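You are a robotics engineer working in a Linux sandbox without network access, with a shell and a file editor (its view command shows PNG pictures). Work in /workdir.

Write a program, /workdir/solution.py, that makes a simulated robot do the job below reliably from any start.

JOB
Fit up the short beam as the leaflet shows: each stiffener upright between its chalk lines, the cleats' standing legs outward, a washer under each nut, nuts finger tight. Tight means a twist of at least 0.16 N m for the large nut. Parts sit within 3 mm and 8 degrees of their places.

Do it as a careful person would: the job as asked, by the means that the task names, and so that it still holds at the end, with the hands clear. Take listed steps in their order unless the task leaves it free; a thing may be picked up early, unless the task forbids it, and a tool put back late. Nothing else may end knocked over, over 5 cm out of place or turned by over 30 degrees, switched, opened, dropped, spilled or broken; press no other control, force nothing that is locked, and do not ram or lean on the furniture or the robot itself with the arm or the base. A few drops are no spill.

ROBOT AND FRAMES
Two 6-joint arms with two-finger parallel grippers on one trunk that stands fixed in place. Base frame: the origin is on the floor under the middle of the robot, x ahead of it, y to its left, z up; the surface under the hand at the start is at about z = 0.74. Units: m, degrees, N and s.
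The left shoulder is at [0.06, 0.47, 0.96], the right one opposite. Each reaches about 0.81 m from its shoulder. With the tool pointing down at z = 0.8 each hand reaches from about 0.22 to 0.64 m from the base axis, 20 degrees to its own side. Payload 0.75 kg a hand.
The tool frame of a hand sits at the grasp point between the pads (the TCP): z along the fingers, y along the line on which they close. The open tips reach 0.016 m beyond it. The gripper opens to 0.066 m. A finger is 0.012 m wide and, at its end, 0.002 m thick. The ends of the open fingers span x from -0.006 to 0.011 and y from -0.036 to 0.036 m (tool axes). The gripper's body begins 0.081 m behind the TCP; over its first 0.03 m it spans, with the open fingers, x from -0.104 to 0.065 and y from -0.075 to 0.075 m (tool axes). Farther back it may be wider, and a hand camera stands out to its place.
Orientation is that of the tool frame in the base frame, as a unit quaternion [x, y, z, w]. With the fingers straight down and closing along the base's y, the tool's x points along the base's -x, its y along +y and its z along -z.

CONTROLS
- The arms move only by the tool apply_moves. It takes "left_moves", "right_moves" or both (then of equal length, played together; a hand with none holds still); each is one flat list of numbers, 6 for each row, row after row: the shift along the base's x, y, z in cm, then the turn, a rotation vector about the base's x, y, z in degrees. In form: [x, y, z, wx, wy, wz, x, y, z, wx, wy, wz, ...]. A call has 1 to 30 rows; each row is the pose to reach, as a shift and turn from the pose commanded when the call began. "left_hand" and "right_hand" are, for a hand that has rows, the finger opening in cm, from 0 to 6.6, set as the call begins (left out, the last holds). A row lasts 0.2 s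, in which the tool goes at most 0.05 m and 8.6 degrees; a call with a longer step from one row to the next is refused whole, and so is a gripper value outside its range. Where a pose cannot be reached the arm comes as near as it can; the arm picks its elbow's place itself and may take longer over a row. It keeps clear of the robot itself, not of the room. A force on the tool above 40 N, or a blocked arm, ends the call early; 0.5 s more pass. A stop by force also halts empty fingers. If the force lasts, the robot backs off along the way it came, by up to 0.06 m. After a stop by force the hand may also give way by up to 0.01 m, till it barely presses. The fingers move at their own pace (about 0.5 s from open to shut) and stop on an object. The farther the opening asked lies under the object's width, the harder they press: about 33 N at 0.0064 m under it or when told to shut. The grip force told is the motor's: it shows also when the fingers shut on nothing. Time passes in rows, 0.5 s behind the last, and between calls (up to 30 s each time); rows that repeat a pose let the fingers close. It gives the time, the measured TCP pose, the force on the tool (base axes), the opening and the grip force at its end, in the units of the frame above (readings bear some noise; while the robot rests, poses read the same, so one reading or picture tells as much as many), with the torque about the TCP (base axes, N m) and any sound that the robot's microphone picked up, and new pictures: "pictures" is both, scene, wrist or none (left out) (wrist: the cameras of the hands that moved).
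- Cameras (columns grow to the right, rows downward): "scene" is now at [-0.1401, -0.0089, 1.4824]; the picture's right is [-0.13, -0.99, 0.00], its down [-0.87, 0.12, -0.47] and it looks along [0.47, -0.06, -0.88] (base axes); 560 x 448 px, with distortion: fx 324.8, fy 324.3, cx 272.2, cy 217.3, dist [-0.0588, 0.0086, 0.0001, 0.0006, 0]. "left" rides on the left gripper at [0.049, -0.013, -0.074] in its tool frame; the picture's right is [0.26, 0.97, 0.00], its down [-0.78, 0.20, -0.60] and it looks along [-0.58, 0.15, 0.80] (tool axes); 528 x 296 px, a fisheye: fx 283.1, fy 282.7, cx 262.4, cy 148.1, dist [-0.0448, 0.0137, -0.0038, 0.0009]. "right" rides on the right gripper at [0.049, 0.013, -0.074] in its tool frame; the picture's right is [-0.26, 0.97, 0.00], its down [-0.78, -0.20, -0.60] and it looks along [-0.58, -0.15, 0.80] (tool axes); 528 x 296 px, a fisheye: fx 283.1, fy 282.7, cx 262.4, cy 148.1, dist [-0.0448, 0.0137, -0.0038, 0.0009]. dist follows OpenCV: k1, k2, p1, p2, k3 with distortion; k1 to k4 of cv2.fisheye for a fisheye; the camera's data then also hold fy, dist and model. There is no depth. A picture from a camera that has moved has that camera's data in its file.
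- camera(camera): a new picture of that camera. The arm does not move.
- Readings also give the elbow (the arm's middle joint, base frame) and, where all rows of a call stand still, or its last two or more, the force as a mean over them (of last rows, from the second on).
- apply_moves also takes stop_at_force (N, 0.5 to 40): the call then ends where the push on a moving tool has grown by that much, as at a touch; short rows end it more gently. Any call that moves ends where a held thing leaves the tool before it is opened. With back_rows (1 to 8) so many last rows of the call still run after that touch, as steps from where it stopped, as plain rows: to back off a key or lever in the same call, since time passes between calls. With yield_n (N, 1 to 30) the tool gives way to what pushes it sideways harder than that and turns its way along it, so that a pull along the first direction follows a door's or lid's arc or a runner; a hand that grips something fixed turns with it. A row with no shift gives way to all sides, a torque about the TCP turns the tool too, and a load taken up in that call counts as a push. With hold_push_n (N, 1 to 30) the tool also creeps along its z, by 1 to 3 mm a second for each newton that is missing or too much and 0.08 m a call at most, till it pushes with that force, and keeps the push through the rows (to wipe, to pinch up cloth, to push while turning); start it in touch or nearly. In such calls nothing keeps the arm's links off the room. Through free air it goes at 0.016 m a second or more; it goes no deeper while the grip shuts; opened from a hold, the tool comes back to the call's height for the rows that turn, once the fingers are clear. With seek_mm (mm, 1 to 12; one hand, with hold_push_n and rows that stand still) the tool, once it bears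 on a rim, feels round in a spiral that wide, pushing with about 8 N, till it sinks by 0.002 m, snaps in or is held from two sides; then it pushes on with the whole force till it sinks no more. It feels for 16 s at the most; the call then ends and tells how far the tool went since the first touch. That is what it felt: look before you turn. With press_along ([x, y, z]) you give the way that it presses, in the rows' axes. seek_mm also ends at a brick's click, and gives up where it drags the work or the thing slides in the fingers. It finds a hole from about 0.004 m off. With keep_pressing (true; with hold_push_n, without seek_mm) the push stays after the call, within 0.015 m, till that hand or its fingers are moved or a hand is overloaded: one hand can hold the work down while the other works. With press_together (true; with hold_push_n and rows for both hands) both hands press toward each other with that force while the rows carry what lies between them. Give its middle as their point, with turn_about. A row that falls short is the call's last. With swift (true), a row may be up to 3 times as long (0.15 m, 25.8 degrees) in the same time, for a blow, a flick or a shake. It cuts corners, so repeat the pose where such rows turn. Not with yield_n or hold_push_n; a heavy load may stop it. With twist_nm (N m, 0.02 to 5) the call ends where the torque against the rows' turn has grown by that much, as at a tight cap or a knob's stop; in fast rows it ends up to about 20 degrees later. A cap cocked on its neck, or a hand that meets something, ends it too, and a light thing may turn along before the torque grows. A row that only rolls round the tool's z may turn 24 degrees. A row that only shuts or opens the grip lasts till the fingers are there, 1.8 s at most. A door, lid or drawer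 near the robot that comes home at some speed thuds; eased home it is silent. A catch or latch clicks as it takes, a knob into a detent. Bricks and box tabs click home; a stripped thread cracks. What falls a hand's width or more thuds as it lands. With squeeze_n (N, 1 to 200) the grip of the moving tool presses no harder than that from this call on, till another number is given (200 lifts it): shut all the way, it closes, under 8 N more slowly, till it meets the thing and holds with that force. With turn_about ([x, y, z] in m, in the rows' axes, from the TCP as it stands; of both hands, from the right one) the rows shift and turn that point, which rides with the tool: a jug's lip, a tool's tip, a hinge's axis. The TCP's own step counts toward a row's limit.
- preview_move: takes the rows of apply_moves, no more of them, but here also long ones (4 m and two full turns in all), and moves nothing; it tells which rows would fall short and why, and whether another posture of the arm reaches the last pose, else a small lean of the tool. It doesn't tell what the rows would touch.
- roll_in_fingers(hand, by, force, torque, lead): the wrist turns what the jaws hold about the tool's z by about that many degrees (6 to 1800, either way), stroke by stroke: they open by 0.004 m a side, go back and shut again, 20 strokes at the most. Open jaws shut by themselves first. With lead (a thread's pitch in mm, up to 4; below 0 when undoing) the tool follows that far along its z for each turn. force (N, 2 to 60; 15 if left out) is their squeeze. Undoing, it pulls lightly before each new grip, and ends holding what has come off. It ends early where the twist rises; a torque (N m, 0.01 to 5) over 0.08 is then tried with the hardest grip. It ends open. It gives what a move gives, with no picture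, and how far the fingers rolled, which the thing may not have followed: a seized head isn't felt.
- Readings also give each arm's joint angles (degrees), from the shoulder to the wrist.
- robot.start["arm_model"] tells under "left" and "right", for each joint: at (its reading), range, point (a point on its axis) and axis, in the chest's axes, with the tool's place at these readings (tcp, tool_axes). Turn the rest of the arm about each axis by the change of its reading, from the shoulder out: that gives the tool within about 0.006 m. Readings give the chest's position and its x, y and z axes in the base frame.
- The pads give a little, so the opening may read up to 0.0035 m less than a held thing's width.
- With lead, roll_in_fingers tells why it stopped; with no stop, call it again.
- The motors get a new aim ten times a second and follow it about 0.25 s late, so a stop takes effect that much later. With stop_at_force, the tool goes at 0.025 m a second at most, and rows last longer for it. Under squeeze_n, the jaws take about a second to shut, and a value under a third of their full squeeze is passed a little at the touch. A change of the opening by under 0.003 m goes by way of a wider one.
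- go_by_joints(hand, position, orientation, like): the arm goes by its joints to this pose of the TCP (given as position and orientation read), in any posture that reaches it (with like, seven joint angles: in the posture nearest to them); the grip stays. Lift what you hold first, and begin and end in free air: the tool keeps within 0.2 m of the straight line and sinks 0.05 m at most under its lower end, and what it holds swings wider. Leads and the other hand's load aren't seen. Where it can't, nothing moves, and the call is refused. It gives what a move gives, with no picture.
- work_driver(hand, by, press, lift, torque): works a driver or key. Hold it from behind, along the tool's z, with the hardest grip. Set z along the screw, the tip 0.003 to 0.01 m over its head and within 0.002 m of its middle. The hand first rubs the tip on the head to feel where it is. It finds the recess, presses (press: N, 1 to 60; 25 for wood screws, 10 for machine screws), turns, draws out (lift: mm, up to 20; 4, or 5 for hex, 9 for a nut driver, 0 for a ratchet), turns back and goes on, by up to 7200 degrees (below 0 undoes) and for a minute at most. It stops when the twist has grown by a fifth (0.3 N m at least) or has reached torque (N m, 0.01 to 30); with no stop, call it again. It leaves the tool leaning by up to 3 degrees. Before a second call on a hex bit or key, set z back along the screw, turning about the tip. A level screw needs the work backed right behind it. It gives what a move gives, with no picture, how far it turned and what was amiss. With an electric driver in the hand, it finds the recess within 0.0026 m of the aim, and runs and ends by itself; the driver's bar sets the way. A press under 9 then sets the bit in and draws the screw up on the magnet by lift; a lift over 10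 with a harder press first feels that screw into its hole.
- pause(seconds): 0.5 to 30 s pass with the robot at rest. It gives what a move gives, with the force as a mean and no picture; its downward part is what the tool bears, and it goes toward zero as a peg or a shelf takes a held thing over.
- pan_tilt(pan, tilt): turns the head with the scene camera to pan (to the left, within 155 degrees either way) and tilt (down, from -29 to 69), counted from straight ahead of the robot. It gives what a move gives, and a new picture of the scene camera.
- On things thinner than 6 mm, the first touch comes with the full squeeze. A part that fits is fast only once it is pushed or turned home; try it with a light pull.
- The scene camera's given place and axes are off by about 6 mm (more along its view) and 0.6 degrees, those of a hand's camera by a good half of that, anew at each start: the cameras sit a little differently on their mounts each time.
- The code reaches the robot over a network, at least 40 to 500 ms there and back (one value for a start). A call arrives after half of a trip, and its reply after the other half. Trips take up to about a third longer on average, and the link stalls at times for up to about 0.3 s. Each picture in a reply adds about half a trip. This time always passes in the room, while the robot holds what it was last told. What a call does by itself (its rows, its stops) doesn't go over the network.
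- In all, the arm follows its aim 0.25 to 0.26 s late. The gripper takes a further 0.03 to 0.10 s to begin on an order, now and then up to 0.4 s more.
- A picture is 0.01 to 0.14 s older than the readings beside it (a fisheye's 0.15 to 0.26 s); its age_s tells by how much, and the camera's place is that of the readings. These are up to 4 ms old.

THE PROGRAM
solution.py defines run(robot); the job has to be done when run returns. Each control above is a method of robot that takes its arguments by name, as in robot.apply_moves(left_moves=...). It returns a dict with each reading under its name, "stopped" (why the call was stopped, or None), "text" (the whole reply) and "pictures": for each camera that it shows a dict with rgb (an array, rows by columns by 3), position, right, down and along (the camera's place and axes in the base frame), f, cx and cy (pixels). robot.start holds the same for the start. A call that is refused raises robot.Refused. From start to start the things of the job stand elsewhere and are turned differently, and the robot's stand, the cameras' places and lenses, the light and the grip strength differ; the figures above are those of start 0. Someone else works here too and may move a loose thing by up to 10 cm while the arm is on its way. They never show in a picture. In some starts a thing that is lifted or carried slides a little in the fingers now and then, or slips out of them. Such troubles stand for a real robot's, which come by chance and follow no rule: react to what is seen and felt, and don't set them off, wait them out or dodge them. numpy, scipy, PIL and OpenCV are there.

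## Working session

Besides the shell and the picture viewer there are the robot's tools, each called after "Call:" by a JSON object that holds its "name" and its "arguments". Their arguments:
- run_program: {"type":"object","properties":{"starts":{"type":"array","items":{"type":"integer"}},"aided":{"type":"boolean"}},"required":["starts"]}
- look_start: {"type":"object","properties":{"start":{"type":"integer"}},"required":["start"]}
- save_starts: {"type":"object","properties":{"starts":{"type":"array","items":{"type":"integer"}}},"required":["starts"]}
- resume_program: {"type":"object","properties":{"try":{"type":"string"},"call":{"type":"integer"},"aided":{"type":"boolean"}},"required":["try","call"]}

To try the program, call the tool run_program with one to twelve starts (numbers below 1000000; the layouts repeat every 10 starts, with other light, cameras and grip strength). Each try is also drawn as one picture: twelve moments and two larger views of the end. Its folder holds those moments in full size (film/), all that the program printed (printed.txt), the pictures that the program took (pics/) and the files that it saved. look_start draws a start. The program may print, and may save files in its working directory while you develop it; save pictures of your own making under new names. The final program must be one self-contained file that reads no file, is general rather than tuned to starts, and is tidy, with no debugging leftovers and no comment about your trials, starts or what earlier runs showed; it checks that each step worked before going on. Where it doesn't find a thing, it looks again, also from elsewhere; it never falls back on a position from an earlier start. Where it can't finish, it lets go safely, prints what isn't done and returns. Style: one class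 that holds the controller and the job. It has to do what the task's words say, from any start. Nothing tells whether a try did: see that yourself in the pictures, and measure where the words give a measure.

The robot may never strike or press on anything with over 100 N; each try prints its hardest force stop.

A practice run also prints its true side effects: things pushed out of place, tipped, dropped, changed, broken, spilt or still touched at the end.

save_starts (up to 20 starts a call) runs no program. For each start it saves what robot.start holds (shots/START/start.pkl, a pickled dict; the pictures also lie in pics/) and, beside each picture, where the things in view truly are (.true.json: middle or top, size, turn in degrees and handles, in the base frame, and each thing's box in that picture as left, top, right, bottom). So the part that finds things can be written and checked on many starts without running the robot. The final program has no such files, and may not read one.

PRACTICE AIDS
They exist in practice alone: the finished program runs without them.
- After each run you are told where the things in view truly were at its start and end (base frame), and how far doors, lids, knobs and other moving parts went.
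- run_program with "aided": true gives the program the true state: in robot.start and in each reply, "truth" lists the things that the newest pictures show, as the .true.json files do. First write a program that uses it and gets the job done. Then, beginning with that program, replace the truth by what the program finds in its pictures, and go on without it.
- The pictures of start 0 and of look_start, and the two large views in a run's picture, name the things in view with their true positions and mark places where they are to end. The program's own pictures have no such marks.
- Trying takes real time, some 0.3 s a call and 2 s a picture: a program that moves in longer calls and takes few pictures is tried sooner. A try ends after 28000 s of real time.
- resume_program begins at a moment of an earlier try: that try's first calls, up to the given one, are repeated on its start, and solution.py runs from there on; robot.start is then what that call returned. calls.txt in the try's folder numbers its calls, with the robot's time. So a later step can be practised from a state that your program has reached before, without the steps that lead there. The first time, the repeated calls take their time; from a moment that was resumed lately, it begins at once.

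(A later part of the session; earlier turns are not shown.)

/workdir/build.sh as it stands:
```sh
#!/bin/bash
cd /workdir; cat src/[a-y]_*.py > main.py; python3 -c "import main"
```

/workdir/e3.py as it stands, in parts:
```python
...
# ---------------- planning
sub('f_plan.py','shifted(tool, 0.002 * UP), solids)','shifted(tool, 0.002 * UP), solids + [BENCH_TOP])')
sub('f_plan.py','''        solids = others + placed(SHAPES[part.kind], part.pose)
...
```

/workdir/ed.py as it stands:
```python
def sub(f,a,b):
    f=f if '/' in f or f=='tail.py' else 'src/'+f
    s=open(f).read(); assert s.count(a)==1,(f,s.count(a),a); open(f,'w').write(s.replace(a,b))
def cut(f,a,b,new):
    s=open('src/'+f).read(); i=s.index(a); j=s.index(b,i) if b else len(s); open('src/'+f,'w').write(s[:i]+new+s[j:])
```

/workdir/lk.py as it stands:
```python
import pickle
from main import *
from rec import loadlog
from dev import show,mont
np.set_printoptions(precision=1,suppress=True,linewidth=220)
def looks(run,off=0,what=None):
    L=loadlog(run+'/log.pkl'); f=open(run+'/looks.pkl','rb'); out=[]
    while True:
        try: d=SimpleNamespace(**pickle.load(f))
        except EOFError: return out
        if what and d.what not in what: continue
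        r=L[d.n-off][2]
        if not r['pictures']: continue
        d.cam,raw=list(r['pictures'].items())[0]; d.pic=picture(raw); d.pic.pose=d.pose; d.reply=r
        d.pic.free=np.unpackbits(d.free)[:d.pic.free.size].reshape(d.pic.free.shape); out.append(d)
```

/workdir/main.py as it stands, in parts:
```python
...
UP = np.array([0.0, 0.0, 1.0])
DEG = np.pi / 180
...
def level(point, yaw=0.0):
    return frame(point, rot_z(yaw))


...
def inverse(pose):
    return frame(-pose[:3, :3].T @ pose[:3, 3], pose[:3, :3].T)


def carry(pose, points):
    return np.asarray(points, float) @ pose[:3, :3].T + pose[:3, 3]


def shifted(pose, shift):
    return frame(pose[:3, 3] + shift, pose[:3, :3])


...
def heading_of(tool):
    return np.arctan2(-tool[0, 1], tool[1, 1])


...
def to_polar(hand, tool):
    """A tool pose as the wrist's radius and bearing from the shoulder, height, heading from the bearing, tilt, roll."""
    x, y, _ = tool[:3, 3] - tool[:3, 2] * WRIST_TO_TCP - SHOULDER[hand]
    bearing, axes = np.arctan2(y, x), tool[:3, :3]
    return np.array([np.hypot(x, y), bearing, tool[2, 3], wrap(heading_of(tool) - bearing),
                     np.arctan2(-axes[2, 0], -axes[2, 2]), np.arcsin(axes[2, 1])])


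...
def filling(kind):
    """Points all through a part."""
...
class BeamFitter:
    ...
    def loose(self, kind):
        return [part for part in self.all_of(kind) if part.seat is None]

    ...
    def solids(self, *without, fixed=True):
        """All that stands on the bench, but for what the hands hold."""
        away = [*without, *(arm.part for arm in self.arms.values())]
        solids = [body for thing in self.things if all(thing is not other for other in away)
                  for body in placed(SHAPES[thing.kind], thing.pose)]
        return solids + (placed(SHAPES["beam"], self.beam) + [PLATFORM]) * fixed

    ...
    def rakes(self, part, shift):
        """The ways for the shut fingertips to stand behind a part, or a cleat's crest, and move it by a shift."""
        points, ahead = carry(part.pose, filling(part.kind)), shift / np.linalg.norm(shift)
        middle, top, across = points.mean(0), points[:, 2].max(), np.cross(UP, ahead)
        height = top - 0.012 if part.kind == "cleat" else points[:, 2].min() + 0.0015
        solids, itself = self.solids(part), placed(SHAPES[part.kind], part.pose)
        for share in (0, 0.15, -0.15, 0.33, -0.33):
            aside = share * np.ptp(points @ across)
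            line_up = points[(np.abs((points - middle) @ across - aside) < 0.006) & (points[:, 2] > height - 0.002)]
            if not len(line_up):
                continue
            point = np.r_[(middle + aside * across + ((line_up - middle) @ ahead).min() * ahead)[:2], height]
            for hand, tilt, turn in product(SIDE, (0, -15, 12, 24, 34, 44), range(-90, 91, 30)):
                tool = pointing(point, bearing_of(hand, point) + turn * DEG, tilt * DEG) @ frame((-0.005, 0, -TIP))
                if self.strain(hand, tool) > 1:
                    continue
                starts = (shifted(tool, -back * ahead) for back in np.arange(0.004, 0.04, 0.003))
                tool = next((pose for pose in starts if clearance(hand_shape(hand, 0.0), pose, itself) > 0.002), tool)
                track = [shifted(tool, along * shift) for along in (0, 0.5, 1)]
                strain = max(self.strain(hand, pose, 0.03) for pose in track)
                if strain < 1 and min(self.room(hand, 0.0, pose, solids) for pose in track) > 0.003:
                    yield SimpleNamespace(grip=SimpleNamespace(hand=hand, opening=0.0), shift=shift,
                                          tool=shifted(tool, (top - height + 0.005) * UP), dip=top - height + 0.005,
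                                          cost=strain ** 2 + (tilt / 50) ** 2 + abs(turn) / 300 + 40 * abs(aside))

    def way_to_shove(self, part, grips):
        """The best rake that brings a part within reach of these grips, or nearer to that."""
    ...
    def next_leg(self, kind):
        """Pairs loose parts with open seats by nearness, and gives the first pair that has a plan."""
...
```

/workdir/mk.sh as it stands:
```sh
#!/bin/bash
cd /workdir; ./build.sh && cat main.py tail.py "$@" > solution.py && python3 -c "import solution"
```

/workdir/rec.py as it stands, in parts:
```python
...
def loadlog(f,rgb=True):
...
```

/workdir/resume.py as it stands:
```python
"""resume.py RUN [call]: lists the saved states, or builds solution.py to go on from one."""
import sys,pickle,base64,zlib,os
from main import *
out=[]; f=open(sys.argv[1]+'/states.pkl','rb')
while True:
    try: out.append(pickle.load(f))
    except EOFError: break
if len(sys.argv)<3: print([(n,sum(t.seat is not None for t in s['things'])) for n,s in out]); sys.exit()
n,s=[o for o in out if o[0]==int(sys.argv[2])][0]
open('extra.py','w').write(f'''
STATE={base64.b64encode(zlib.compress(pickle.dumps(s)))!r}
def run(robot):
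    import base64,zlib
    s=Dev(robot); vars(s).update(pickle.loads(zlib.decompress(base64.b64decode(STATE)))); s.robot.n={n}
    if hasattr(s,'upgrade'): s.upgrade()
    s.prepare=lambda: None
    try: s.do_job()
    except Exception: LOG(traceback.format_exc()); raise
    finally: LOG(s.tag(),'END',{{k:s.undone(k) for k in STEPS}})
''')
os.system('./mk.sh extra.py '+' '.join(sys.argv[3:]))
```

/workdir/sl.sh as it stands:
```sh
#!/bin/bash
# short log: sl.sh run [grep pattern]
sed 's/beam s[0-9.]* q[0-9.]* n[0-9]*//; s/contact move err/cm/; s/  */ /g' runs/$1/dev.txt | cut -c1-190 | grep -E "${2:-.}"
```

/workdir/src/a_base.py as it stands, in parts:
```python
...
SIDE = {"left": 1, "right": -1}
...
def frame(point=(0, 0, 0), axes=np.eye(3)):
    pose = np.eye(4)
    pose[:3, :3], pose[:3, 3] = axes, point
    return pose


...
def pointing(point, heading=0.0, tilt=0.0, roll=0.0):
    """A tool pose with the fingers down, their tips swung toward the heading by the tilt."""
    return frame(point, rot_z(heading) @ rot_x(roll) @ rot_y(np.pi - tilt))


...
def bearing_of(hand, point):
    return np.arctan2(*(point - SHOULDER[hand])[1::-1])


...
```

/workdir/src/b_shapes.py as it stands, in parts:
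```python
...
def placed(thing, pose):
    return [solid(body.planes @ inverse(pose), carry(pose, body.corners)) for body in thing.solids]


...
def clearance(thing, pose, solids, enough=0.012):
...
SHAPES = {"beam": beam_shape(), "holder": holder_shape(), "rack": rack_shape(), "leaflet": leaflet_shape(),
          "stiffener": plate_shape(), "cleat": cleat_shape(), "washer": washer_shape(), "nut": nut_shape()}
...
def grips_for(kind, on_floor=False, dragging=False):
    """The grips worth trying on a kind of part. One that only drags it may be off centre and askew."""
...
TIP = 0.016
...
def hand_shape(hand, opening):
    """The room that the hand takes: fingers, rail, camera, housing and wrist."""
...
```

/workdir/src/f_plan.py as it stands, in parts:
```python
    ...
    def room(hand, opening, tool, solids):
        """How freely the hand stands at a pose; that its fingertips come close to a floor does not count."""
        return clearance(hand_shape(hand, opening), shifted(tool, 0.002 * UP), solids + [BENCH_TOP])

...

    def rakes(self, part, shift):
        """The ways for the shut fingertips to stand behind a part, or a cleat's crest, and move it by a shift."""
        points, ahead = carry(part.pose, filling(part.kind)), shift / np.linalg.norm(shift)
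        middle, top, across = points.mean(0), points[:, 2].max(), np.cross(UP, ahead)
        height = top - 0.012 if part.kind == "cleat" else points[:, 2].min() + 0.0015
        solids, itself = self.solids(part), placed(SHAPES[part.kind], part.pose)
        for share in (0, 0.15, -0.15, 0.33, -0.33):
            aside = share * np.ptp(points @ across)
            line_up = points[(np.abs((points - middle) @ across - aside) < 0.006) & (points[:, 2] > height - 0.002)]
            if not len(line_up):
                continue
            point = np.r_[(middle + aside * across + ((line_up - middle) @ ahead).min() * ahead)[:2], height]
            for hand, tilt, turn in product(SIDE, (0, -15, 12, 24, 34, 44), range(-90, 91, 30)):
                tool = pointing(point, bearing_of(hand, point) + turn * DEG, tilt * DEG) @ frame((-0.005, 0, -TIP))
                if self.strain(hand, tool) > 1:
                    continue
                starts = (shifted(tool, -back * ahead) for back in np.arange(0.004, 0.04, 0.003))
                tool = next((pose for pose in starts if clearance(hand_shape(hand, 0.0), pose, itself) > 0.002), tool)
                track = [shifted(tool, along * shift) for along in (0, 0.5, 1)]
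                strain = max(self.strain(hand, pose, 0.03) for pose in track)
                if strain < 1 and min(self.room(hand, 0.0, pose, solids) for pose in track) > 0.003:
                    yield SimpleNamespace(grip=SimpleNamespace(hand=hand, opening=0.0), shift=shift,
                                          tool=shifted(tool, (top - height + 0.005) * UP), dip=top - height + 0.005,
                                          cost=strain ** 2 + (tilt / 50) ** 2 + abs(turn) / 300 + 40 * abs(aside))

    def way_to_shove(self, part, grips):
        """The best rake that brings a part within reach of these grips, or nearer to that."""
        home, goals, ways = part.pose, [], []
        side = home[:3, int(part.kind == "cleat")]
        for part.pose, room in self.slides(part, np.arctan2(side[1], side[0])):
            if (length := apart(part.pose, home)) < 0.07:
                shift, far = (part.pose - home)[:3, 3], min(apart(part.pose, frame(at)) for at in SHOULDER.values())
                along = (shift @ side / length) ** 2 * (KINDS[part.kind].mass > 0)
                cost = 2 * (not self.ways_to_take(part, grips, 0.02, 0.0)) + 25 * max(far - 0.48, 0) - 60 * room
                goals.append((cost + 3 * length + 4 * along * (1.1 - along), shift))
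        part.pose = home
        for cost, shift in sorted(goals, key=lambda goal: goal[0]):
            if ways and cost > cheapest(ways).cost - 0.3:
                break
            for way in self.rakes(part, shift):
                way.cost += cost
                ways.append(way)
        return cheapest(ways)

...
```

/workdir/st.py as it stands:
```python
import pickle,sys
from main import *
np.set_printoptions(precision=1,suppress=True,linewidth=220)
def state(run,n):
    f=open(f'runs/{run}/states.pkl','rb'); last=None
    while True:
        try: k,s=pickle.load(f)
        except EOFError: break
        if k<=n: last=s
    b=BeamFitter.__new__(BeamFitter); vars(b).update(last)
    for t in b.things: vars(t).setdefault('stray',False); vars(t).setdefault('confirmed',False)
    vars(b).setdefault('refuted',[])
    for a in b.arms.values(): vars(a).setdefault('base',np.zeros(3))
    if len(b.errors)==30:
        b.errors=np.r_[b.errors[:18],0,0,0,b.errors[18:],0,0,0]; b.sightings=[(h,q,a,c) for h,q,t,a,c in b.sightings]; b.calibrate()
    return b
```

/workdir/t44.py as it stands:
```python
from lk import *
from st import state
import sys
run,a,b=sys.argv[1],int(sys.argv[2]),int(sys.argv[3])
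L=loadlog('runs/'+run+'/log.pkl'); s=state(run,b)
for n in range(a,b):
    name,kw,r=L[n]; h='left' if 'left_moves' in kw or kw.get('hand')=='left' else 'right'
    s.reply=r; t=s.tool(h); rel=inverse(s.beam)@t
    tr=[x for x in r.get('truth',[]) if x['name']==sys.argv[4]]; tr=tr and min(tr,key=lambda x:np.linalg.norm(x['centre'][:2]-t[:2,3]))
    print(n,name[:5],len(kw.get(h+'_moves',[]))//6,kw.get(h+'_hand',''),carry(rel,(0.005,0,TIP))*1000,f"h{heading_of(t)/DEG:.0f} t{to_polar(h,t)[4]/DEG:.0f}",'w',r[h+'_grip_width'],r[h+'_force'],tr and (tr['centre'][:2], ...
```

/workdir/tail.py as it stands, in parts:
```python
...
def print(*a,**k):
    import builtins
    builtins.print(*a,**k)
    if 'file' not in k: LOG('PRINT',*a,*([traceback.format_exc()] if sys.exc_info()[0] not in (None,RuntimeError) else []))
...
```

View /workdir/v/a.png

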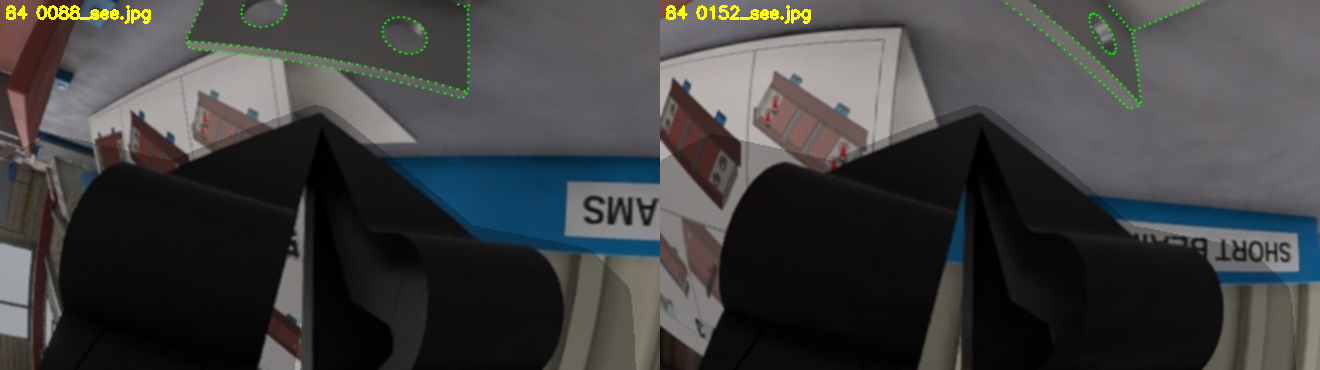

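```bash
cd /workdir && cat > t45.py <<'E'
from lk import *
import sys
L=loadlog('runs/'+sys.argv[1]+'/log.pkl')
for n in map(int,sys.argv[2:]):
    name,kw,r=L[n]; h='left' if 'left_moves' in kw else 'right'
    print(n,np.array(kw[h+'_moves']).reshape(-1,6)*(10,10,10,1,1,1), L[n-1][2][h+'_position'], r[h+'_position'], r['time_s']-L[n-1][2]['time_s'],[k for k in r if 'reach' in k or 'short' in k], r['text'][:300] if n==91 else '')
E
OMP_NUM_THREADS=1 python t45.py 033_start84 90 91 99 157; OMP_NUM_THREADS=1 python t44.py 033_start84 96 152 'end cleat' | awk '$3==5 || $3==6 || $3==4' | cut -c1-150 | head -30; grep -n "REACH" src/a_base.py; sed -n '/^def stretch/,/^$/p' src/a_base.py
```

```text
90 [[ 0.9 -1.5 -1.7  0.1  0.  -0.2]
 [ 2.5 -3.1 -4.   0.   0.  -0.2]
 [ 4.  -4.8 -6.3  0.  -0.  -0.1]
 [ 5.6 -6.5 -8.6 -0.  -0.  -0. ]
 [ 5.6 -6.5 -8.6 -0.  -0.  -0. ]] [0.7057, 0.2386, 0.8189] [0.7117, 0.2323, 0.8099] 1.5999999999999943 [] 
91 [[  1.    0.8  -2.8  -0.   -0.4  -0. ]
 [  1.    0.8  -6.2  -0.   -0.4   0. ]
 [  1.6   0.7  -8.8  -0.   -0.5   0. ]
 [  1.7   0.7 -12.2  -0.   -0.5   0. ]
 [  1.7   0.7 -15.6  -0.   -0.5   0. ]] [0.7117, 0.2323, 0.8099] [0.7164, 0.2288, 0.8065] 1.700000000000017 [] time_s: 242.9
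left_position: [0.7164, 0.2288, 0.8065]
left_orientation: [0.393, 0.832, -0.164, 0.355]
left_force: [-4.6, -0.2, 6.1]
left_moment: [-0.06, -0.02, -0.01]
left_grip_width: 0.0001
left_finger_force: 24.1
left_joint angles: [13.1, 63.5, 0.0, 45.1, 42.2, 40.1, -62.9]
left_elbow: [0.3465, 0.
99 [[  1.3   1.   -3.    0.3  -0.4   0.2]
 [  1.4   1.1  -6.4   0.3  -0.4   0.2]
 [  2.1   0.9  -8.8   0.3  -0.5   0.2]
 [  2.1   0.9 -12.2   0.3  -0.5   0.2]
 [  2.2   0.9 -15.6   0.3  -0.5   0.2]] [0.7101, 0.2343, 0.8104] [0.7144, 0.2316, 0.8065] 1.5 [] 
157 [[ -4.1   2.4 -27.4   1.    2.3   0.2]
 [ -4.1   2.4 -30.8   1.    2.3   0.2]
 [ -4.    2.4 -34.1   1.    2.3   0.2]
 [ -4.6   2.7 -38.5   1.1   2.4   0.2]
 [ -4.5   2.7 -41.9   1.1   2.4   0.3]
 [ -4.5   2.7 -45.3   1.1   2.4   0.3]] [0.7029, 0.2291, 0.8117] [0.7007, 0.2298, 0.7909] 1.7999999999999545 [] 
97 apply 4  [163.3 232.7  51.7] h-50 t44 w 0.0 [-7.2, 1.6, 1.6] ([0.686, 0.251], 0.74, -44.0, 0)  [ 12.3  58.6   0.   51.6  41.9  40.2 -63.3]
98 apply 5  [168.6 226.   43.2] h-50 t44 w 0.0 [-6.8, 0.7, 1.4] ([0.686, 0.251], 0.74, -44.0, 0)  [ 12.9  61.4   0.   47.6  40.6  40.8 -61.5]
99 apply 5  [173.2 223.1  39.4] h-50 t45 w 0.0 [-2.7, -0.1, 4.9] ([0.686, 0.252], 0.74, -44.0, 0)  [ 13.1  62.6   0.   46.6  41.6  39.5 -62.7]
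101 apply 4  [124.9 268.4  50.5] h-50 t43 w 0.0 [4.0, 0.0, -2.3] ([0.683, 0.254], 0.74, -44.0, 0)  [  9.5  49.    0.   70.9  51.3  35.6 -77.3]
105 apply 4  [159.3 234.2  51.8] h-50 t44 w 0.0 [-5.8, 1.1, 1.6] ([0.683, 0.254], 0.74, -44.0, 0)  [ 12.2  57.5   0.   53.9  42.9  39.4 -64.6]
106 apply 5  [165.4 228.1  42.1] h-50 t44 w 0.0 [-7.4, 1.9, 1.3] ([0.683, 0.254], 0.74, -44.0, 0)  [ 12.7  60.5   0.   49.9  41.9  39.8 -62.9]
107 apply 5  [171.  225.1  39.4] h-50 t45 w 0.0 [0.7, -0.3, 5.5] ([0.683, 0.254], 0.74, -44.0, 0)  [ 12.9  61.5   0.   49.   43.2  38.3 -64.5]
109 apply 4  [121.6 269.6  48.7] h-50 t43 w 0.0 [3.7, -1.7, -2.6] ([0.681, 0.256], 0.74, -44.0, 0)  [  9.4  48.5   0.   72.3  52.3  34.9 -78.2]
113 apply 4  [157.  236.9  51.8] h-50 t44 w 0.0 [-6.7, 0.8, 1.7] ([0.681, 0.256], 0.74, -44.0, 0)  [ 11.9  56.9   0.   55.   43.8  39.3 -65.5]
114 apply 5  [162.4 229.9  42.5] h-50 t44 w 0.0 [-7.2, 1.8, 1.9] ([0.681, 0.256], 0.74, -44.0, 0)  [ 12.6  59.5   0.   51.7  42.8  39.3 -64. ]
115 apply 5  [167.2 226.4  39.5] h-50 t45 w 0.0 [-2.9, -0.3, 6.2] ([0.681, 0.256], 0.74, -44.0, 0)  [ 12.8  60.6   0.   50.7  44.4  38.  -65.6]
117 apply 4  [118.1 271.3  50. ] h-50 t44 w 0.0 [4.5, -1.3, -2.6] ([0.678, 0.259], 0.74, -45.0, 0)  [  9.2  47.8   0.   73.7  53.4  34.7 -79.4]
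121 apply 4  [154.2 239.9  50.4] h-50 t44 w 0.0 [-5.9, 0.8, 0.8] ([0.678, 0.259], 0.74, -45.0, 0)  [ 11.7  56.1   0.   57.   44.8  38.4 -67.2]
122 apply 5  [158.8 231.6  42.1] h-50 t44 w 0.0 [-7.4, 1.0, 0.7] ([0.678, 0.259], 0.74, -45.0, 0)  [ 12.5  58.5   0.   53.9  43.9  38.4 -65.8]
123 apply 5  [163.6 227.7  39.2] h-50 t45 w 0.0 [-2.6, -0.4, 7.1] ([0.678, 0.259], 0.74, -45.0, 0)  [ 12.7  59.6   0.   53.   45.4  37.2 -67.3]
125 apply 4  [115.4 273.9  48.9] h-50 t44 w 0.0 [4.5, -0.7, -1.8] ([0.675, 0.261], 0.74, -45.0, 0)  [  9.   47.2   0.   75.2  55.2  34.1 -82. ]
129 apply 4  [151.2 240.9  50.6] h-50 t44 w 0.0 [-6.7, 0.4, 1.6] ([0.675, 0.261], 0.74, -45.0, 0)  [ 11.8  55.4   0.   58.3  44.9  38.1 -67.5]
130 apply 4  [156.8 234.4  42.4] h-50 t44 w 0.0 [-6.3, 1.0, 2.1] ([0.675, 0.261], 0.74, -45.0, 0)  [ 12.3  57.9   0.   55.1  44.   38.2 -66. ]
131 apply 5  [161.3 230.8  38.7] h-50 t45 w 0.0 [-4.2, 0.6, 6.3] ([0.674, 0.262], 0.74, -45.0, 0)  [ 12.5  59.    0.   54.1  45.6  37.2 -67.6]
133 apply 4  [114.4 276.9  50.3] h-50 t44 w 0.0 [5.1, -0.5, -2.3] ([0.67, 0.266], 0.74, -46.0, 0)  [  8.7  46.8   0.   75.7  54.9  34.2 -81.8]
137 apply 4  [144.7 245.5  50.8] h-50 t44 w 0.0 [-5.5, 0.6, 1.8] ([0.67, 0.266], 0.74, -46.0, 0)  [ 11.4  53.7   0.   61.7  46.6  37.1 -69.6]
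138 apply 5  [151.2 238.7  42.3] h-50 t44 w 0.0 [-7.2, 0.9, 1.3] ([0.67, 0.266], 0.74, -46.0, 0)  [ 12.   56.3   0.   58.2  45.6  37.3 -67.9]
139 apply 5  [156.3 235.3  38.7] h-50 t45 w 0.0 [-3.9, 0.8, 6.6] ([0.669, 0.266], 0.74, -46.0, 0)  [ 12.1  57.6   0.   56.9  47.1  36.4 -69.4]
141 apply 4  [108.1 282.   48. ] h-50 t44 w 0.0 [3.8, -0.2, -3.6] ([0.663, 0.271], 0.74, -47.0, 0)  [  8.2  46.    0.   77.8  56.5  34.1 -83.6]
145 apply 4  [139.3 249.8  52.9] h-50 t44 w 0.0001 [-6.0, 0.7, 1.3] ([0.663, 0.271], 0.74, -47.0, 0)  [ 11.2  51.8   0.   65.3  49.   35.4 -72.3]
146 apply 5  [143.9 243.9  43.5] h-49 t44 w 0.0001 [-5.3, 1.1, 1.7] ([0.663, 0.271], 0.74, -47.0, 0)  [ 11.7  54.1   0.   62.5  47.8  35.4 -70.6]
147 apply 5  [149.1 241.   39.6] h-50 t45 w 0.0001 [-1.4, -1.4, 5.9] ([0.663, 0.272], 0.74, -47.0, 0)  [ 11.8  55.3   0.   61.5  49.7  34.6 -72.8]
149 apply 4  [102.1 287.6  51.1] h-49 t44 w 0.0001 [5.0, -1.3, -2.4] ([0.661, 0.274], 0.74, -47.0, 0)  [  7.8  44.2   0.   80.9  58.6  32.9 -85.9]
119:UPPER_ARM, FOREARM, WRIST_TO_TCP, REACH = np.array([0.05955, 0.0, 0.3]), 0.3, 0.1997, 0.602
def stretch(hand, tool):
    """Distance from the shoulder to the wrist."""
    return np.linalg.norm(tool[:3, 3] - tool[:3, 2] * WRIST_TO_TCP - SHOULDER[hand])
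```

```bash
cd /workdir && sed -n '/^def wire/,/^$/p;/^def shape/,/^$/p;/^def clearance/,/^$/p;/^def filling/,/^$/p;/^def depth_in/,/^$/p' src/b_shapes.py | uniq; grep -n "^CLEAT\|CLEAT_BACK," src/b_shapes.py | head; cat > t46.py <<'E'
from lk import *
from st import state
s=state('033_start84',86); L=loadlog('runs/033_start84/log.pkl'); s.reply=L[86][2]
part=s.loose('cleat')[0]
w=s.way_to_shove(part,grips_for('cleat',True))
print(w.shift,w.dip,w.cost,carry(inverse(part.pose)@w.tool,(0.005,0,TIP))*1000)
itself=placed(SHAPES['cleat'],part.pose); ahead=w.shift/np.linalg.norm(w.shift)
for b in np.arange(-0.015,0.05,0.003):
    t=shifted(w.tool,-w.dip*UP-b*ahead); print(f"{b:.3f} {clearance(hand_shape('left',0.0),t,itself)*1000:.1f}",end=' | ')
E
OMP_NUM_THREADS=1 python t46.py
```

```text
def wire(body, step):
    """Points along the edges of a solid."""
    faces = ConvexHull(body.corners).simplices
    pairs = {tuple(sorted((face[i], face[i - 1]))) for face in faces for i in range(3)}
    return np.vstack([body.corners] + [line(*body.corners[list(pair)], step)[:, :3] for pair in sorted(pairs)])

def shape(edges=(), solids=(), posts=(), step=None):
    """With a step, the shape also gets points to test against the solids of others."""
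    return SimpleNamespace(edges=np.vstack([np.zeros((0, 8)), *edges]), solids=list(solids), posts=list(posts),
                           points=np.vstack([wire(body, step) for body in solids]) if step else None)

def depth_in(body, points):
    """How deep points lie in a solid; below zero outside."""
    return -(points @ body.planes[:, :3].T + body.planes[:, 3]).max(1)

def clearance(thing, pose, solids, enough=0.012):
    points, back, least = carry(pose, thing.points), inverse(pose), enough
    low, high = points.min(0) - enough, points.max(0) + enough
    for body in solids:
        if (body.low < high).all() and (body.high > low).all():
            corners = carry(back, body.corners)
            near = points[((points > body.low - enough) & (points < body.high + enough)).all(1)]
            least = min(least, -depth_in(body, near).max(initial=-enough),
                        *(-depth_in(own, corners).max() for own in thing.solids))
    return least

def filling(kind):
    """Points all through a part."""
    points = []
    for body in SHAPES[kind].solids:
        counts = np.maximum(((body.high - body.low) / 0.007).astype(int) + 1, 2)
        grid = np.array(list(product(*map(np.linspace, body.low, body.high, counts))))
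        points += [body.corners, grid[depth_in(body, grid) > -0.0001]]
    return np.vstack(points)

123:CLEAT_BACK, CLEAT_HALF, CLEAT_TALL, CLEAT_THICK, CLEAT_HOLE_X = 0.0375, 0.055, 0.05, 0.006, -0.0125
140:    back, half, tall, thick = CLEAT_BACK, CLEAT_HALF, CLEAT_TALL, CLEAT_THICK
[-0.  0.  0.] 0.01700000000000001 5.302821678572444 [37.5 -0.1 55.1]
-0.015 0.9 | -0.012 -2.1 | -0.009 -2.1 | -0.006 -1.4 | -0.003 -2.0 | -0.000 -2.0 | 0.003 -2.8 | 0.006 -2.4 | 0.009 -2.5 | 0.012 -2.0 | 0.015 -2.9 | 0.018 -2.3 | 0.021 -2.8 | 0.024 -2.6 | 0.027 -1.6 | 0.030 -1.6 | 0.033 0.1 | 0.036 1.6 | 0.039 1.6 | 0.042 2.8 | 0.045 4.8 | 0.048 4.8 | 
```

```bash
cd /workdir && python - <<'E'
from ed import *
sub('f_plan.py',"""                starts = (shifted(tool, -back * ahead) for back in np.arange(0.004, 0.04, 0.003))
                tool = next((pose for pose in starts if clearance(hand_shape(hand, 0.0), pose, itself) > 0.002), tool)
""","""                starts = (shifted(tool, -back * ahead) for back in np.arange(0.004, 0.06, 0.003))
                tool = next((pose for pose in starts if clearance(hand_shape(hand, 0.0), pose, itself) > 0.002), None)
                if tool is None:
                    continue
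""")
E
./build.sh; cat > t46.py <<'E'
from lk import *
from st import state
import time
s=state('033_start84',86); L=loadlog('runs/033_start84/log.pkl'); s.reply=L[86][2]
part=s.loose('cleat')[0]; s.vain_shoves=[]
home=part.pose
for x,y in ((0.689,0.249),(0.72,0.25),(0.74,0.3),(0.76,0.4),(0.72,0.42)):
  for yaw in (-43,0,45,90,135,180,225,270):
    part.pose=level((x,y,home[2,3]),yaw*DEG); t=time.time()
    if clearance(SHAPES['cleat'],part.pose,s.solids(part))<0.002: print(x,y,yaw,'collides'); continue
    ch=s.next_leg('cleat')
    if ch: print(x,y,yaw,ch[2].manner,f"{ch[2].cost:.1f}"); continue
    w=s.way_to_shove(part,grips_for('cleat',True))
    print(x,y,yaw,w and (w.shift[:2]*1000,round(w.cost,1),f"h{heading_of(w.tool)/DEG:.0f} t{to_polar(w.grip.hand,w.tool)[4]/DEG:.0f}",carry(inverse(part.pose)@w.tool,(0.005,0,TIP))*1000),f"{time.time()-t:.0f}s",flush=True)
E
OMP_NUM_THREADS=1 timeout 500 python t46.py; python - <<'E'
import pickle
from main import *
from st import state
s=state('033_start84',86); print(s.bench.low,s.bench.high)
E
```

```text
0.689 0.249 -43 (array([ 21.9, -20.5]), np.float64(8.2), 'h-20 t34', array([18.5, -0. , 55. ])) 2s
0.689 0.249 0 (array([15., 26.]), np.float64(6.9), 'h-17 t34', array([18.8,  7.2, 55. ])) 1s
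0.689 0.249 45 drag 5.5
0.689 0.249 90 drag 5.0
0.689 0.249 135 drag 6.2
0.689 0.249 180 drag 6.3
0.689 0.249 225 drag 5.0
0.689 0.249 270 (array([ 0., 60.]), np.float64(3.9), 'h-52 t34', array([65.5, -0. , 55. ])) 2s
0.72 0.25 -43 (array([20.5, 21.9]), np.float64(8.5), 'h-53 t44', array([ 25.8, -62. ,  55. ])) 1s
0.72 0.25 0 (array([15., 26.]), np.float64(8.0), 'h-16 t44', array([20.3,  9.8, 55. ])) 1s
0.72 0.25 45 drag 6.6
0.72 0.25 90 drag 6.0
0.72 0.25 135 drag 7.4
0.72 0.25 180 drag 7.5
0.72 0.25 225 drag 6.0
0.72 0.25 270 (array([ 0., 60.]), np.float64(5.9), 'h-52 t34', array([ 65.5, -36.3,  55. ])) 2s
0.74 0.3 -43 (array([ -6.7, -29.2]), np.float64(7.9), 'h-17 t44', array([20.3, -9.8, 55. ])) 1s
0.74 0.3 0 (array([  0., -30.]), np.float64(7.9), 'h-9 t44', array([25.8, 62. , 55. ])) 1s
0.74 0.3 45 drag 7.3
0.74 0.3 90 drag 6.2
0.74 0.3 135 drag 7.3
0.74 0.3 180 drag 8.5
0.74 0.3 225 drag 6.2
0.74 0.3 270 drag 6.6
0.76 0.4 -43 (array([ -6.7, -29.2]), np.float64(7.8), 'h-8 t44', array([ 21.8, -12.4,  55. ])) 1s
0.76 0.4 0 (array([  0., -30.]), np.float64(8.1), 'h-1 t44', array([25.8, 62. , 55. ])) 1s
0.76 0.4 45 drag 8.2
0.76 0.4 90 drag 6.4
0.76 0.4 135 drag 6.9
0.76 0.4 180 (array([-60.,   0.]), np.float64(5.4), 'h-6 t34', array([ 3.5, -0. , 55. ])) 1s
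0.76 0.4 225 drag 6.4
0.76 0.4 270 drag 6.4
0.72 0.42 -43 drag 6.6
0.72 0.42 0 (array([  0., -30.]), np.float64(6.5), 'h0 t34', array([25.8, 65. , 55. ])) 2s
0.72 0.42 45 drag 5.9
0.72 0.42 90 drag 4.9
0.72 0.42 135 drag 3.8
0.72 0.42 180 drag 6.6
0.72 0.42 225 drag 4.8
0.72 0.42 270 drag 5.0
[ 0.3 -0.7  0.7] [0.8 0.6 0.9]
```

```bash
cd /workdir && python - <<'E'
from ed import *
cut('f_plan.py','    def rakes(self, part, shift):','    def way_to_shove(','''    def rakes(self, part, shift):
        """The ways for the shut fingertips to stand behind a part and move it by a shift. A cleat is moved by its
        crest, over which the far finger of a hand rolled on its side can also hook."""
        points, ahead = carry(part.pose, filling(part.kind)), shift / np.linalg.norm(shift)
        middle, top, across = points.mean(0), points[:, 2].max(), np.cross(UP, ahead)
        height = top - 0.012 if part.kind == "cleat" else points[:, 2].min() + 0.0015
        solids, itself = self.solids(part), placed(SHAPES[part.kind], part.pose)
        rolls, dip = (0, 1, -1) if part.kind == "cleat" else (0,), top - height + 0.005
        for share in (0, 0.15, -0.15, 0.33, -0.33):
            aside = share * np.ptp(points @ across)
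            line_up = points[(np.abs((points - middle) @ across - aside) < 0.006) & (points[:, 2] > height - 0.002)]
            if not len(line_up):
                continue
            point = np.r_[(middle + aside * across + ((line_up - middle) @ ahead).min() * ahead)[:2], height]
            for hand, tilt, turn, roll in product(SIDE, (0, -15, 12, 24, 34, 44), range(-90, 91, 30), rolls):
                tool = pointing(point, bearing_of(hand, point) + turn * DEG, tilt * DEG) @ level((0, 0, 0), roll * np.pi / 2)
                tool, opening = tool @ frame((-0.005, -roll * 0.016, -TIP)), 0.032 * abs(roll)
                if self.strain(hand, tool) > 1 or roll and (tilt < 20 or tool[:3, 2] @ ahead > -0.3):
                    continue
                fingers = hand_shape(hand, opening)
                back = next((back for back in np.arange(0.004, 0.06, 0.003)
                             if clearance(fingers, shifted(tool, -back * ahead), itself) > 0.002), np.inf)
                track = [shifted(tool, along * shift - back * ahead) for along in (0, 0.5, 1) if back < 0.06]
                strain = max((self.strain(hand, pose, 0.03) for pose in track), default=np.inf)
                if strain < 1 and min(self.room(hand, opening, pose, solids) for pose in track) > 0.003:
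                    cost = strain ** 2 + (tilt / 50) ** 2 + abs(turn) / 300 + 40 * abs(aside) + 20 * back
                    yield SimpleNamespace(grip=SimpleNamespace(hand=hand, opening=opening), shift=shift, dip=dip,
                                          tool=shifted(track[0], dip * UP), cost=cost)

''')
E
./build.sh; sed -n '/def rakes/,/def way_to_shove/p' src/f_plan.py | tail -8; sed -i 's/print(x,y,yaw,w and (w.shift\[:2\]\*1000,/print(x,y,yaw,w and (w.grip.opening,w.shift[:2]*1000,/' t46.py; OMP_NUM_THREADS=1 timeout 500 python t46.py | grep -v drag;  sed -n '/^def to_polar/,/^$/p;/^def from_polar/,/^$/p;/^def pointing/,/^$/p;/^def heading_of/,/^$/p' src/a_base.py
```

```text
                track = [shifted(tool, along * shift - back * ahead) for along in (0, 0.5, 1) if back < 0.06]
                strain = max((self.strain(hand, pose, 0.03) for pose in track), default=np.inf)
                if strain < 1 and min(self.room(hand, opening, pose, solids) for pose in track) > 0.003:
                    cost = strain ** 2 + (tilt / 50) ** 2 + abs(turn) / 300 + 40 * abs(aside) + 20 * back
                    yield SimpleNamespace(grip=SimpleNamespace(hand=hand, opening=opening), shift=shift, dip=dip,
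                                          tool=shifted(track[0], dip * UP), cost=cost)

    def way_to_shove(self, part, grips):
0.689 0.249 -43 (0.032, array([-43.9,  40.9]), np.float64(5.0), 'h-111 t0', array([35.2, -5.1, 46.1])) 1s
0.689 0.249 0 (0.032, array([-52.,  30.]), np.float64(6.0), 'h71 t0', array([ 35.9, -15.1,  46.1])) 1s
0.689 0.249 270 (0.0, array([ 0., 60.]), np.float64(4.4), 'h-52 t34', array([65.5, -0. , 55. ])) 2s
0.72 0.25 -43 (0.032, array([-43.9,  40.9]), np.float64(7.5), 'h68 t0', array([ 38.1, -41. ,  46.1])) 2s
0.72 0.25 0 (0.0, array([15., 26.]), np.float64(8.2), 'h-16 t44', array([20.3,  9.8, 55. ])) 2s
0.72 0.25 270 (0.032, array([ 0., 30.]), np.float64(6.1), 'h-142 t0', array([ 40. , -44.4,  46.1])) 2s
0.74 0.3 -43 (0.0, array([ -6.7, -29.2]), np.float64(8.2), 'h-17 t44', array([20.3, -9.8, 55. ])) 2s
0.74 0.3 0 (0.0, array([  0., -30.]), np.float64(8.1), 'h-9 t44', array([25.8, 62. , 55. ])) 2s
0.76 0.4 -43 (0.0, array([ -6.7, -29.2]), np.float64(8.0), 'h-8 t44', array([ 21.8, -12.4,  55. ])) 2s
0.76 0.4 0 (0.0, array([  0., -30.]), np.float64(8.2), 'h-1 t44', array([25.8, 62. , 55. ])) 2s
0.76 0.4 180 (0.032, array([-60.,   0.]), np.float64(5.2), 'h84 t0', array([39. , -1.5, 48.5])) 1s
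0.72 0.42 0 (0.032, array([-60.,   0.]), np.float64(4.5), 'h-94 t0', array([37.3,  0.9, 46.1])) 2s
def pointing(point, heading=0.0, tilt=0.0, roll=0.0):
    """A tool pose with the fingers down, their tips swung toward the heading by the tilt."""
    return frame(point, rot_z(heading) @ rot_x(roll) @ rot_y(np.pi - tilt))

def heading_of(tool):
    return np.arctan2(-tool[0, 1], tool[1, 1])

def to_polar(hand, tool):
    """A tool pose as the wrist's radius and bearing from the shoulder, height, heading from the bearing, tilt, roll."""
    x, y, _ = tool[:3, 3] - tool[:3, 2] * WRIST_TO_TCP - SHOULDER[hand]
    bearing, axes = np.arctan2(y, x), tool[:3, :3]
    return np.array([np.hypot(x, y), bearing, tool[2, 3], wrap(heading_of(tool) - bearing),
                     np.arctan2(-axes[2, 0], -axes[2, 2]), np.arcsin(axes[2, 1])])

def from_polar(hand, polar, reach=0.598):
    """The pose for these polar values, drawn in toward the shoulder where it is out of reach."""
    radius, bearing, height, heading, tilt, roll = polar
    tool = pointing((0, 0, height), bearing + heading, tilt, roll)
    wrist = tool[:3, 3] - tool[:3, 2] * WRIST_TO_TCP - SHOULDER[hand]
    radius = min(radius, np.sqrt(reach ** 2 - wrist[2] ** 2))
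    return shifted(tool, (radius * rot_z(bearing)[:, 0] - wrist) * (1, 1, 0))
```

```bash
cd /workdir && python - <<'E'
from ed import *
sub('f_plan.py',"""product(SIDE, (0, -15, 12, 24, 34, 44), range(-90, 91, 30), rolls):
                tool = pointing(point, bearing_of(hand, point) + turn * DEG, tilt * DEG) @ level((0, 0, 0), roll * np.pi / 2)
                tool, opening = tool @ frame((-0.005, -roll * 0.016, -TIP)), 0.032 * abs(roll)
""","""product(SIDE, (0, -15, 12, 24, 34, 44, 52), range(-90, 91, 30), rolls):
                tool, opening = pointing(point, bearing_of(hand, point) + turn * DEG, tilt * DEG), 0.032 * abs(roll)
                tool = tool @ level((0, 0, 0), roll * np.pi / 2) @ frame((-0.005, -roll * opening / 2, -TIP))
""")
E
./build.sh; awk 'length>120' main.py; OMP_NUM_THREADS=1 timeout 500 python t46.py | grep -v drag; cat resumes.py; python resume.py runs/033_start84 | head -12
```

```text
0.689 0.249 -43 (0.032, array([-43.9,  40.9]), np.float64(5.0), 'h-111 t0', array([35.2, -5.1, 46.1])) 1s
0.689 0.249 0 (0.032, array([-52.,  30.]), np.float64(6.0), 'h71 t0', array([ 35.9, -15.1,  46.1])) 2s
0.689 0.249 270 (0.0, array([ 0., 60.]), np.float64(4.4), 'h-52 t34', array([65.5, -0. , 55. ])) 4s
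0.72 0.25 -43 (0.032, array([-43.9,  40.9]), np.float64(7.5), 'h68 t0', array([ 38.1, -41. ,  46.1])) 3s
0.72 0.25 0 (0.0, array([15., 26.]), np.float64(8.2), 'h-16 t44', array([20.3,  9.8, 55. ])) 2s
0.72 0.25 270 (0.032, array([ 0., 30.]), np.float64(6.1), 'h-142 t0', array([ 40. , -44.4,  46.1])) 3s
0.74 0.3 -43 (0.0, array([ -6.7, -29.2]), np.float64(8.2), 'h-17 t44', array([20.3, -9.8, 55. ])) 3s
0.74 0.3 0 (0.0, array([  0., -30.]), np.float64(8.1), 'h-9 t44', array([25.8, 62. , 55. ])) 2s
0.76 0.4 -43 (0.0, array([ -6.7, -29.2]), np.float64(8.0), 'h-8 t44', array([ 21.8, -12.4,  55. ])) 2s
0.76 0.4 0 (0.0, array([  0., -30.]), np.float64(8.2), 'h-1 t44', array([25.8, 62. , 55. ])) 2s
0.76 0.4 180 (0.032, array([-60.,   0.]), np.float64(5.2), 'h84 t0', array([39. , -1.5, 48.5])) 1s
0.72 0.42 0 (0.032, array([-60.,   0.]), np.float64(4.5), 'h-94 t0', array([37.3,  0.9, 46.1])) 2s
"""resumes.py run:call:kind:undone ...: builds solution.py to go on from several states (by start number), till so many of a kind are undone."""
import sys,pickle,base64,zlib,os
from main import *
S={}
for a in sys.argv[1:]:
    run,n,kind,k=a.split(':'); f=open(f'runs/{run}/states.pkl','rb')
    while True:
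        m,s=pickle.load(f)
        if m==int(n): break
    S[int(run.split('start')[1])]=(int(n),s,kind,int(k))
open('extra.py','w').write(f'''
STATE={base64.b64encode(zlib.compress(pickle.dumps(S)))!r}
class Res(Dev):
    def advance(s,kind):
        if s.undone(s.goal[0])<=s.goal[1]: LOG('GOAL'); raise SystemExit
        return super().advance(kind)
    def stand_up(s,part):
        LOG(s.tag(),'STANDUP',part.kind,rest_of(part.kind,part.pose),s.rel(part.pose),s.true(part.kind,part.pose)); return super().stand_up(part)
def run(robot):
    import base64,zlib,re
    n,state,*goal=pickle.loads(zlib.decompress(base64.b64decode(STATE)))[int(re.search(r'start(\\d+)',os.getcwd()).group(1))]
    s=Res(robot); vars(s).update({{k:v for k,v in state.items() if k not in('drops','rng','last')}}); s.robot.n=n; s.goal=goal; s.upgrade()
    s.bench=hull(np.minimum(s.bench.corners,(FARTHEST,9,9)))
    s.prepare=lambda: None
    try: s.do_job()
    except SystemExit: pass
    except Exception: LOG(traceback.format_exc()); raise
    finally: LOG(s.tag(),'END',{{k:s.undone(k) for k in STEPS}})
''')
os.system('./mk.sh extra.py')
[(17, 0), (36, 1), (56, 2), (61, 2), (73, 2), (86, 3), (95, 3), (103, 3), (111, 3), (119, 3), (127, 3), (135, 3), (143, 3), (151, 3), (161, 3), (171, 3), (178, 3), (183, 3), (194, 3), (208, 4), (223, 5), (238, 6), (258, 7), (275, 8), (276, 8), (286, 8), (300, 9), (370, 9), (372, 9), (386, 10), (530, 10), (534, 10), (537, 10), (543, 10), (544, 10), (560, 11), (718, 11), (731, 12)]
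```

```bash
cd /workdir && python resumes.py 033_start84:86:cleat:0 033_start88:100:washer:3
```

```text
(no output)
```

Call:
{"name": "resume_program", "arguments": {"try": "033_start84", "call": 86, "aided": true}}

```text
start 84: the program ran to its end; ended at 393 s after 60 calls; force stops 0; side effects: none; picture: runs/034_start84/film.png
truly, at the start (base frame, m): stiffener plate middle [0.4, 0.345, 0.762], turned -90.0 degrees; end cleat middle [0.637, 0.306, 0.765], turned -43.0 degrees; stiffener plate middle [0.4, -0.345, 0.762], turned -90.0 degrees; end cleat middle [0.605, -0.297, 0.765], turned 125.0 degrees; thick washer middle [0.37, 0.186, 0.758], turned -90.0 degrees; thick washer middle [0.37, 0.132, 0.758], turned -90.0 degrees; thick washer middle [0.37, 0.078, 0.758], turned -90.0 degrees; thick washer middle [0.37, 0.024, 0.758], turned -90.0 degrees; large nut middle [0.447, 0.019, 0.746], turned -14.0 degrees; large nut middle [0.359, -0.055, 0.746], turned 44.0 degrees; large nut middle [0.437, -0.167, 0.746], turned 52.0 degrees; large nut middle [0.47, -0.298, 0.746], turned 29.0 degrees
truly, at the end (base frame, m): stiffener plate middle [0.545, 0.046, 0.814], turned 0.0 degrees; end cleat middle [0.545, 0.163, 0.82], turned 90.0 degrees; stiffener plate middle [0.545, -0.045, 0.814], turned -180.0 degrees; end cleat middle [0.545, -0.162, 0.82], turned -90.0 degrees; thick washer middle [0.37, 0.186, 0.758], turned -90.0 degrees; thick washer middle [0.37, 0.132, 0.758], turned -90.0 degrees; thick washer middle [0.37, 0.078, 0.758], turned -90.0 degrees; thick washer middle [0.37, 0.024, 0.758], turned -90.0 degrees; large nut middle [0.447, 0.019, 0.746], turned -14.0 degrees; large nut middle [0.359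, -0.055, 0.746], turned 44.0 degrees; large nut middle [0.437, -0.167, 0.746], turned 52.0 degrees; large nut middle [0.47, -0.298, 0.746], turned 29.0 degrees; beam leaflet middle [0.808, -0.045, 0.873], turned -94.0 degrees
Trouble: the left arm's move ended early: stopped in row 8 (left hand): the held thing left the tool; the commanded pose is now the measured one
```

Call:
{"name": "resume_program", "arguments": {"try": "033_start88", "call": 100, "aided": true}}

```text
start 88: the program ran to its end; ended at 269 s after 16 calls; force stops 0; side effects: none; picture: runs/035_start88/film.png
truly, at the start (base frame, m): stiffener plate middle [0.45, 0.345, 0.762], turned -90.0 degrees; end cleat middle [0.62, 0.324, 0.765], turned -178.0 degrees; stiffener plate middle [0.45, -0.345, 0.762], turned -90.0 degrees; end cleat middle [0.602, -0.367, 0.765], turned -100.0 degrees; thick washer middle [0.42, 0.186, 0.758], turned -90.0 degrees; thick washer middle [0.42, 0.132, 0.758], turned -90.0 degrees; thick washer middle [0.42, 0.078, 0.758], turned -90.0 degrees; thick washer middle [0.42, 0.024, 0.758], turned -90.0 degrees; large nut middle [0.461, -0.12, 0.746], turned 8.0 degrees; large nut middle [0.498, -0.01, 0.746], turned 49.0 degrees; large nut middle [0.469, -0.2, 0.746], turned 37.0 degrees; large nut middle [0.499, -0.276, 0.746], turned 164.0 degrees
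truly, at the end (base frame, m): stiffener plate middle [0.596, 0.046, 0.814], turned 0.0 degrees; end cleat middle [0.594, 0.163, 0.82], turned 90.0 degrees; stiffener plate middle [0.595, -0.045, 0.814], turned -180.0 degrees; end cleat middle [0.594, -0.163, 0.82], turned -89.0 degrees; thick washer middle [0.623, 0.15, 0.803], turned 163.0 degrees; thick washer middle [0.42, 0.132, 0.758], turned -90.0 degrees; thick washer middle [0.42, 0.078, 0.758], turned -90.0 degrees; thick washer middle [0.42, 0.024, 0.758], turned -90.0 degrees; large nut middle [0.461, -0.12, 0.746], turned 8.0 degrees; large nut middle [0.498, -0.01, 0.746], turned 49.0 degrees; large nut middle [0.469, -0.2, 0.746], turned 37.0 degrees; large nut middle [0.499, -0.276, 0.746], turned 164.0 degrees; beam leaflet middle [0.857, 0.013, 0.873], turned -90.0 degrees
```

```bash
cd /workdir && ./sl.sh 034_start84 | grep -v " held " | cut -c1-160 | head -30; ./sl.sh 035_start88 | tail -6 | cut -c1-160
```

```text
86/227s SHOVE cleat [142.9 249.5 -12.3] y-43 (array([-43.7, 41.1, 0. ]), 'left', np.float64(2.366415091034612e-15))
88/239s see True nofit [144.7 250.5 -11.8] y-43 moved [1.8 0.9 0.4] beam nofit true [0.689, 0.249] z0.74 y-43 t0
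91/244s cm [-0.6 0.1 -0.4] F [-6.2, 2.3, 1.5] None
92/246s cm [ 1.7 -1.8 2.7] F [6.5, -3.4, -1.6] None
93/248s cm [-1.4 1.5 -2.7] F [2.8, -1.2, -1.8] None
94/253s see False nofit [109.8 283.3 -11.8] y-43 moved [0. 0. 0.] true [0.646, 0.286] z0.74 y-39 t0
95/256s see False nofit [109.8 283.3 -11.8] y-43 moved [0. 0. 0.] true [0.646, 0.286] z0.74 y-39 t0
95/256s CONFIRM cleat [109.8 283.3 -11.8] y-43 -> True [100.8 286.6 -12. ] y-39 true [0.646, 0.286] z0.74 y-39 t0 16s
95/256s PLAN cleat [100.8 286.6 -12. ] y-39 -> 0 drag left c5.7 t25 h26>26 0s
96/276s see True nofit [101.1 286.2 -12.2] y-39 moved [ 0.3 -0.5 -0.2] beam nofit true [0.646, 0.286] z0.74 y-39 t0
100/281s grasp w 0.006 33.0 off [ 0.3 0.6 -0. ]
101/285s cm [ 1.3 -1.6 1.3] F [6.9, -4.2, -1.5] [ -1.7 345. -12.2] y-39
104/289s see True s0.92 q0.71 n214 [ 8.9 354.6 -11.7] y-64 moved [10.6 9.6 0.3] beam nofit true [0.554, 0.355] z0.74 y-64 t0
104/289s PLAN cleat [ 8.9 354.6 -11.7] y-64 -> 0 relay left c3.5 t33 h26>-90 2s
105/294s see True s0.89 q0.71 n224 [ 9.7 354.9 -11.8] y-64 moved [ 0.7 0.3 -0.1] beam nofit true [0.554, 0.355] z0.74 y-64 t0
110/301s grasp w 0.0056 33.2 off [-0.6 0.5 -0.3]
116/310s seated False [ -0. 162.5 43.5] y90 lean0.0 true [0.556, 0.354] z0.74 y-67 t0
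116/310s notice cleat [('cleat', '[ 10.5 353.9 -12.1] y-67')]
117/319s see False nofit [ 10.5 353.9 -12.1] y-67 moved [0. 0. 0.] true [0.556, 0.354] z0.74 y-67 t0
118/322s see False nofit [ 10.5 353.9 -12.1] y-67 moved [0. 0. 0.] beam nofit true [0.556, 0.354] z0.74 y-67 t0
118/322s CONFIRM cleat [ 10.5 353.9 -12.1] y-67 -> True [ 10.7 354.2 -12.4] y-67 true [0.556, 0.354] z0.74 y-67 t0 13s
118/322s PLAN cleat [ 10.7 354.2 -12.4] y-67 -> 0 relay left c3.4 t33 h23>-90 1s
119/340s see True nofit [ 11.7 353.5 -11.8] y-67 moved [ 1. -0.7 0.6] beam nofit true [0.556, 0.354] z0.74 y-67 t0
122/344s grasp w 0.0058 32.3 off [-0.6 -0.5 -0.1]
126/354s cm [-0.2 -0.2 2.1] F [-2.3, 1.2, 2.5] [-36.2 350.2 -12.1] y-180
129/359s see True s0.91 q0.82 n220 [-36.7 350.1 -12.2] y-180 moved [-0.5 -0.1 -0.2] true [0.508, 0.35] z0.74 y-180 t0
129/359s PLAN cleat [-36.7 350.1 -12.2] y-180 -> 0 seat left c0.2 t10 h90>-0 0s
131/368s see True s0.93 q0.79 n174 [-36. 349.6 -12.4] y-180 moved [ 0.6 -0.5 -0.2] beam nofit true [0.508, 0.35] z0.74 y-180 t0
134/372s grasp w 0.0058 32.8 off [ 0.4 -0.8 -0.3]
141/386s cm [-0.2 0.1 -0.4] F [1.6, -0.4, -3.4] [ -0.3 162.6 58. ] y90
111/257s cm [-0.4 0.4 -0.2] F [-0.9, 0.8, 0.4] [ 27.6 150.4 58.3] y-175
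112/258s cm [ 0.8 -0.4 2.4] F [-0.1, 0.2, 0.8] [ 28.9 149.5 55.9] y-175
115/262s seated False [ 28.9 149.5 55.9] y-175 lean0.0 true [0.623, 0.15] z0.801 y163 t0
116/268s seated True [ 28. 150. 50.] y-170 lean0.0 true [0.623, 0.15] z0.801 y163 t0
GOAL
116/268s END {'stiffener': 0, 'cleat': 0, 'washer': 3, 'nut': 4}
```

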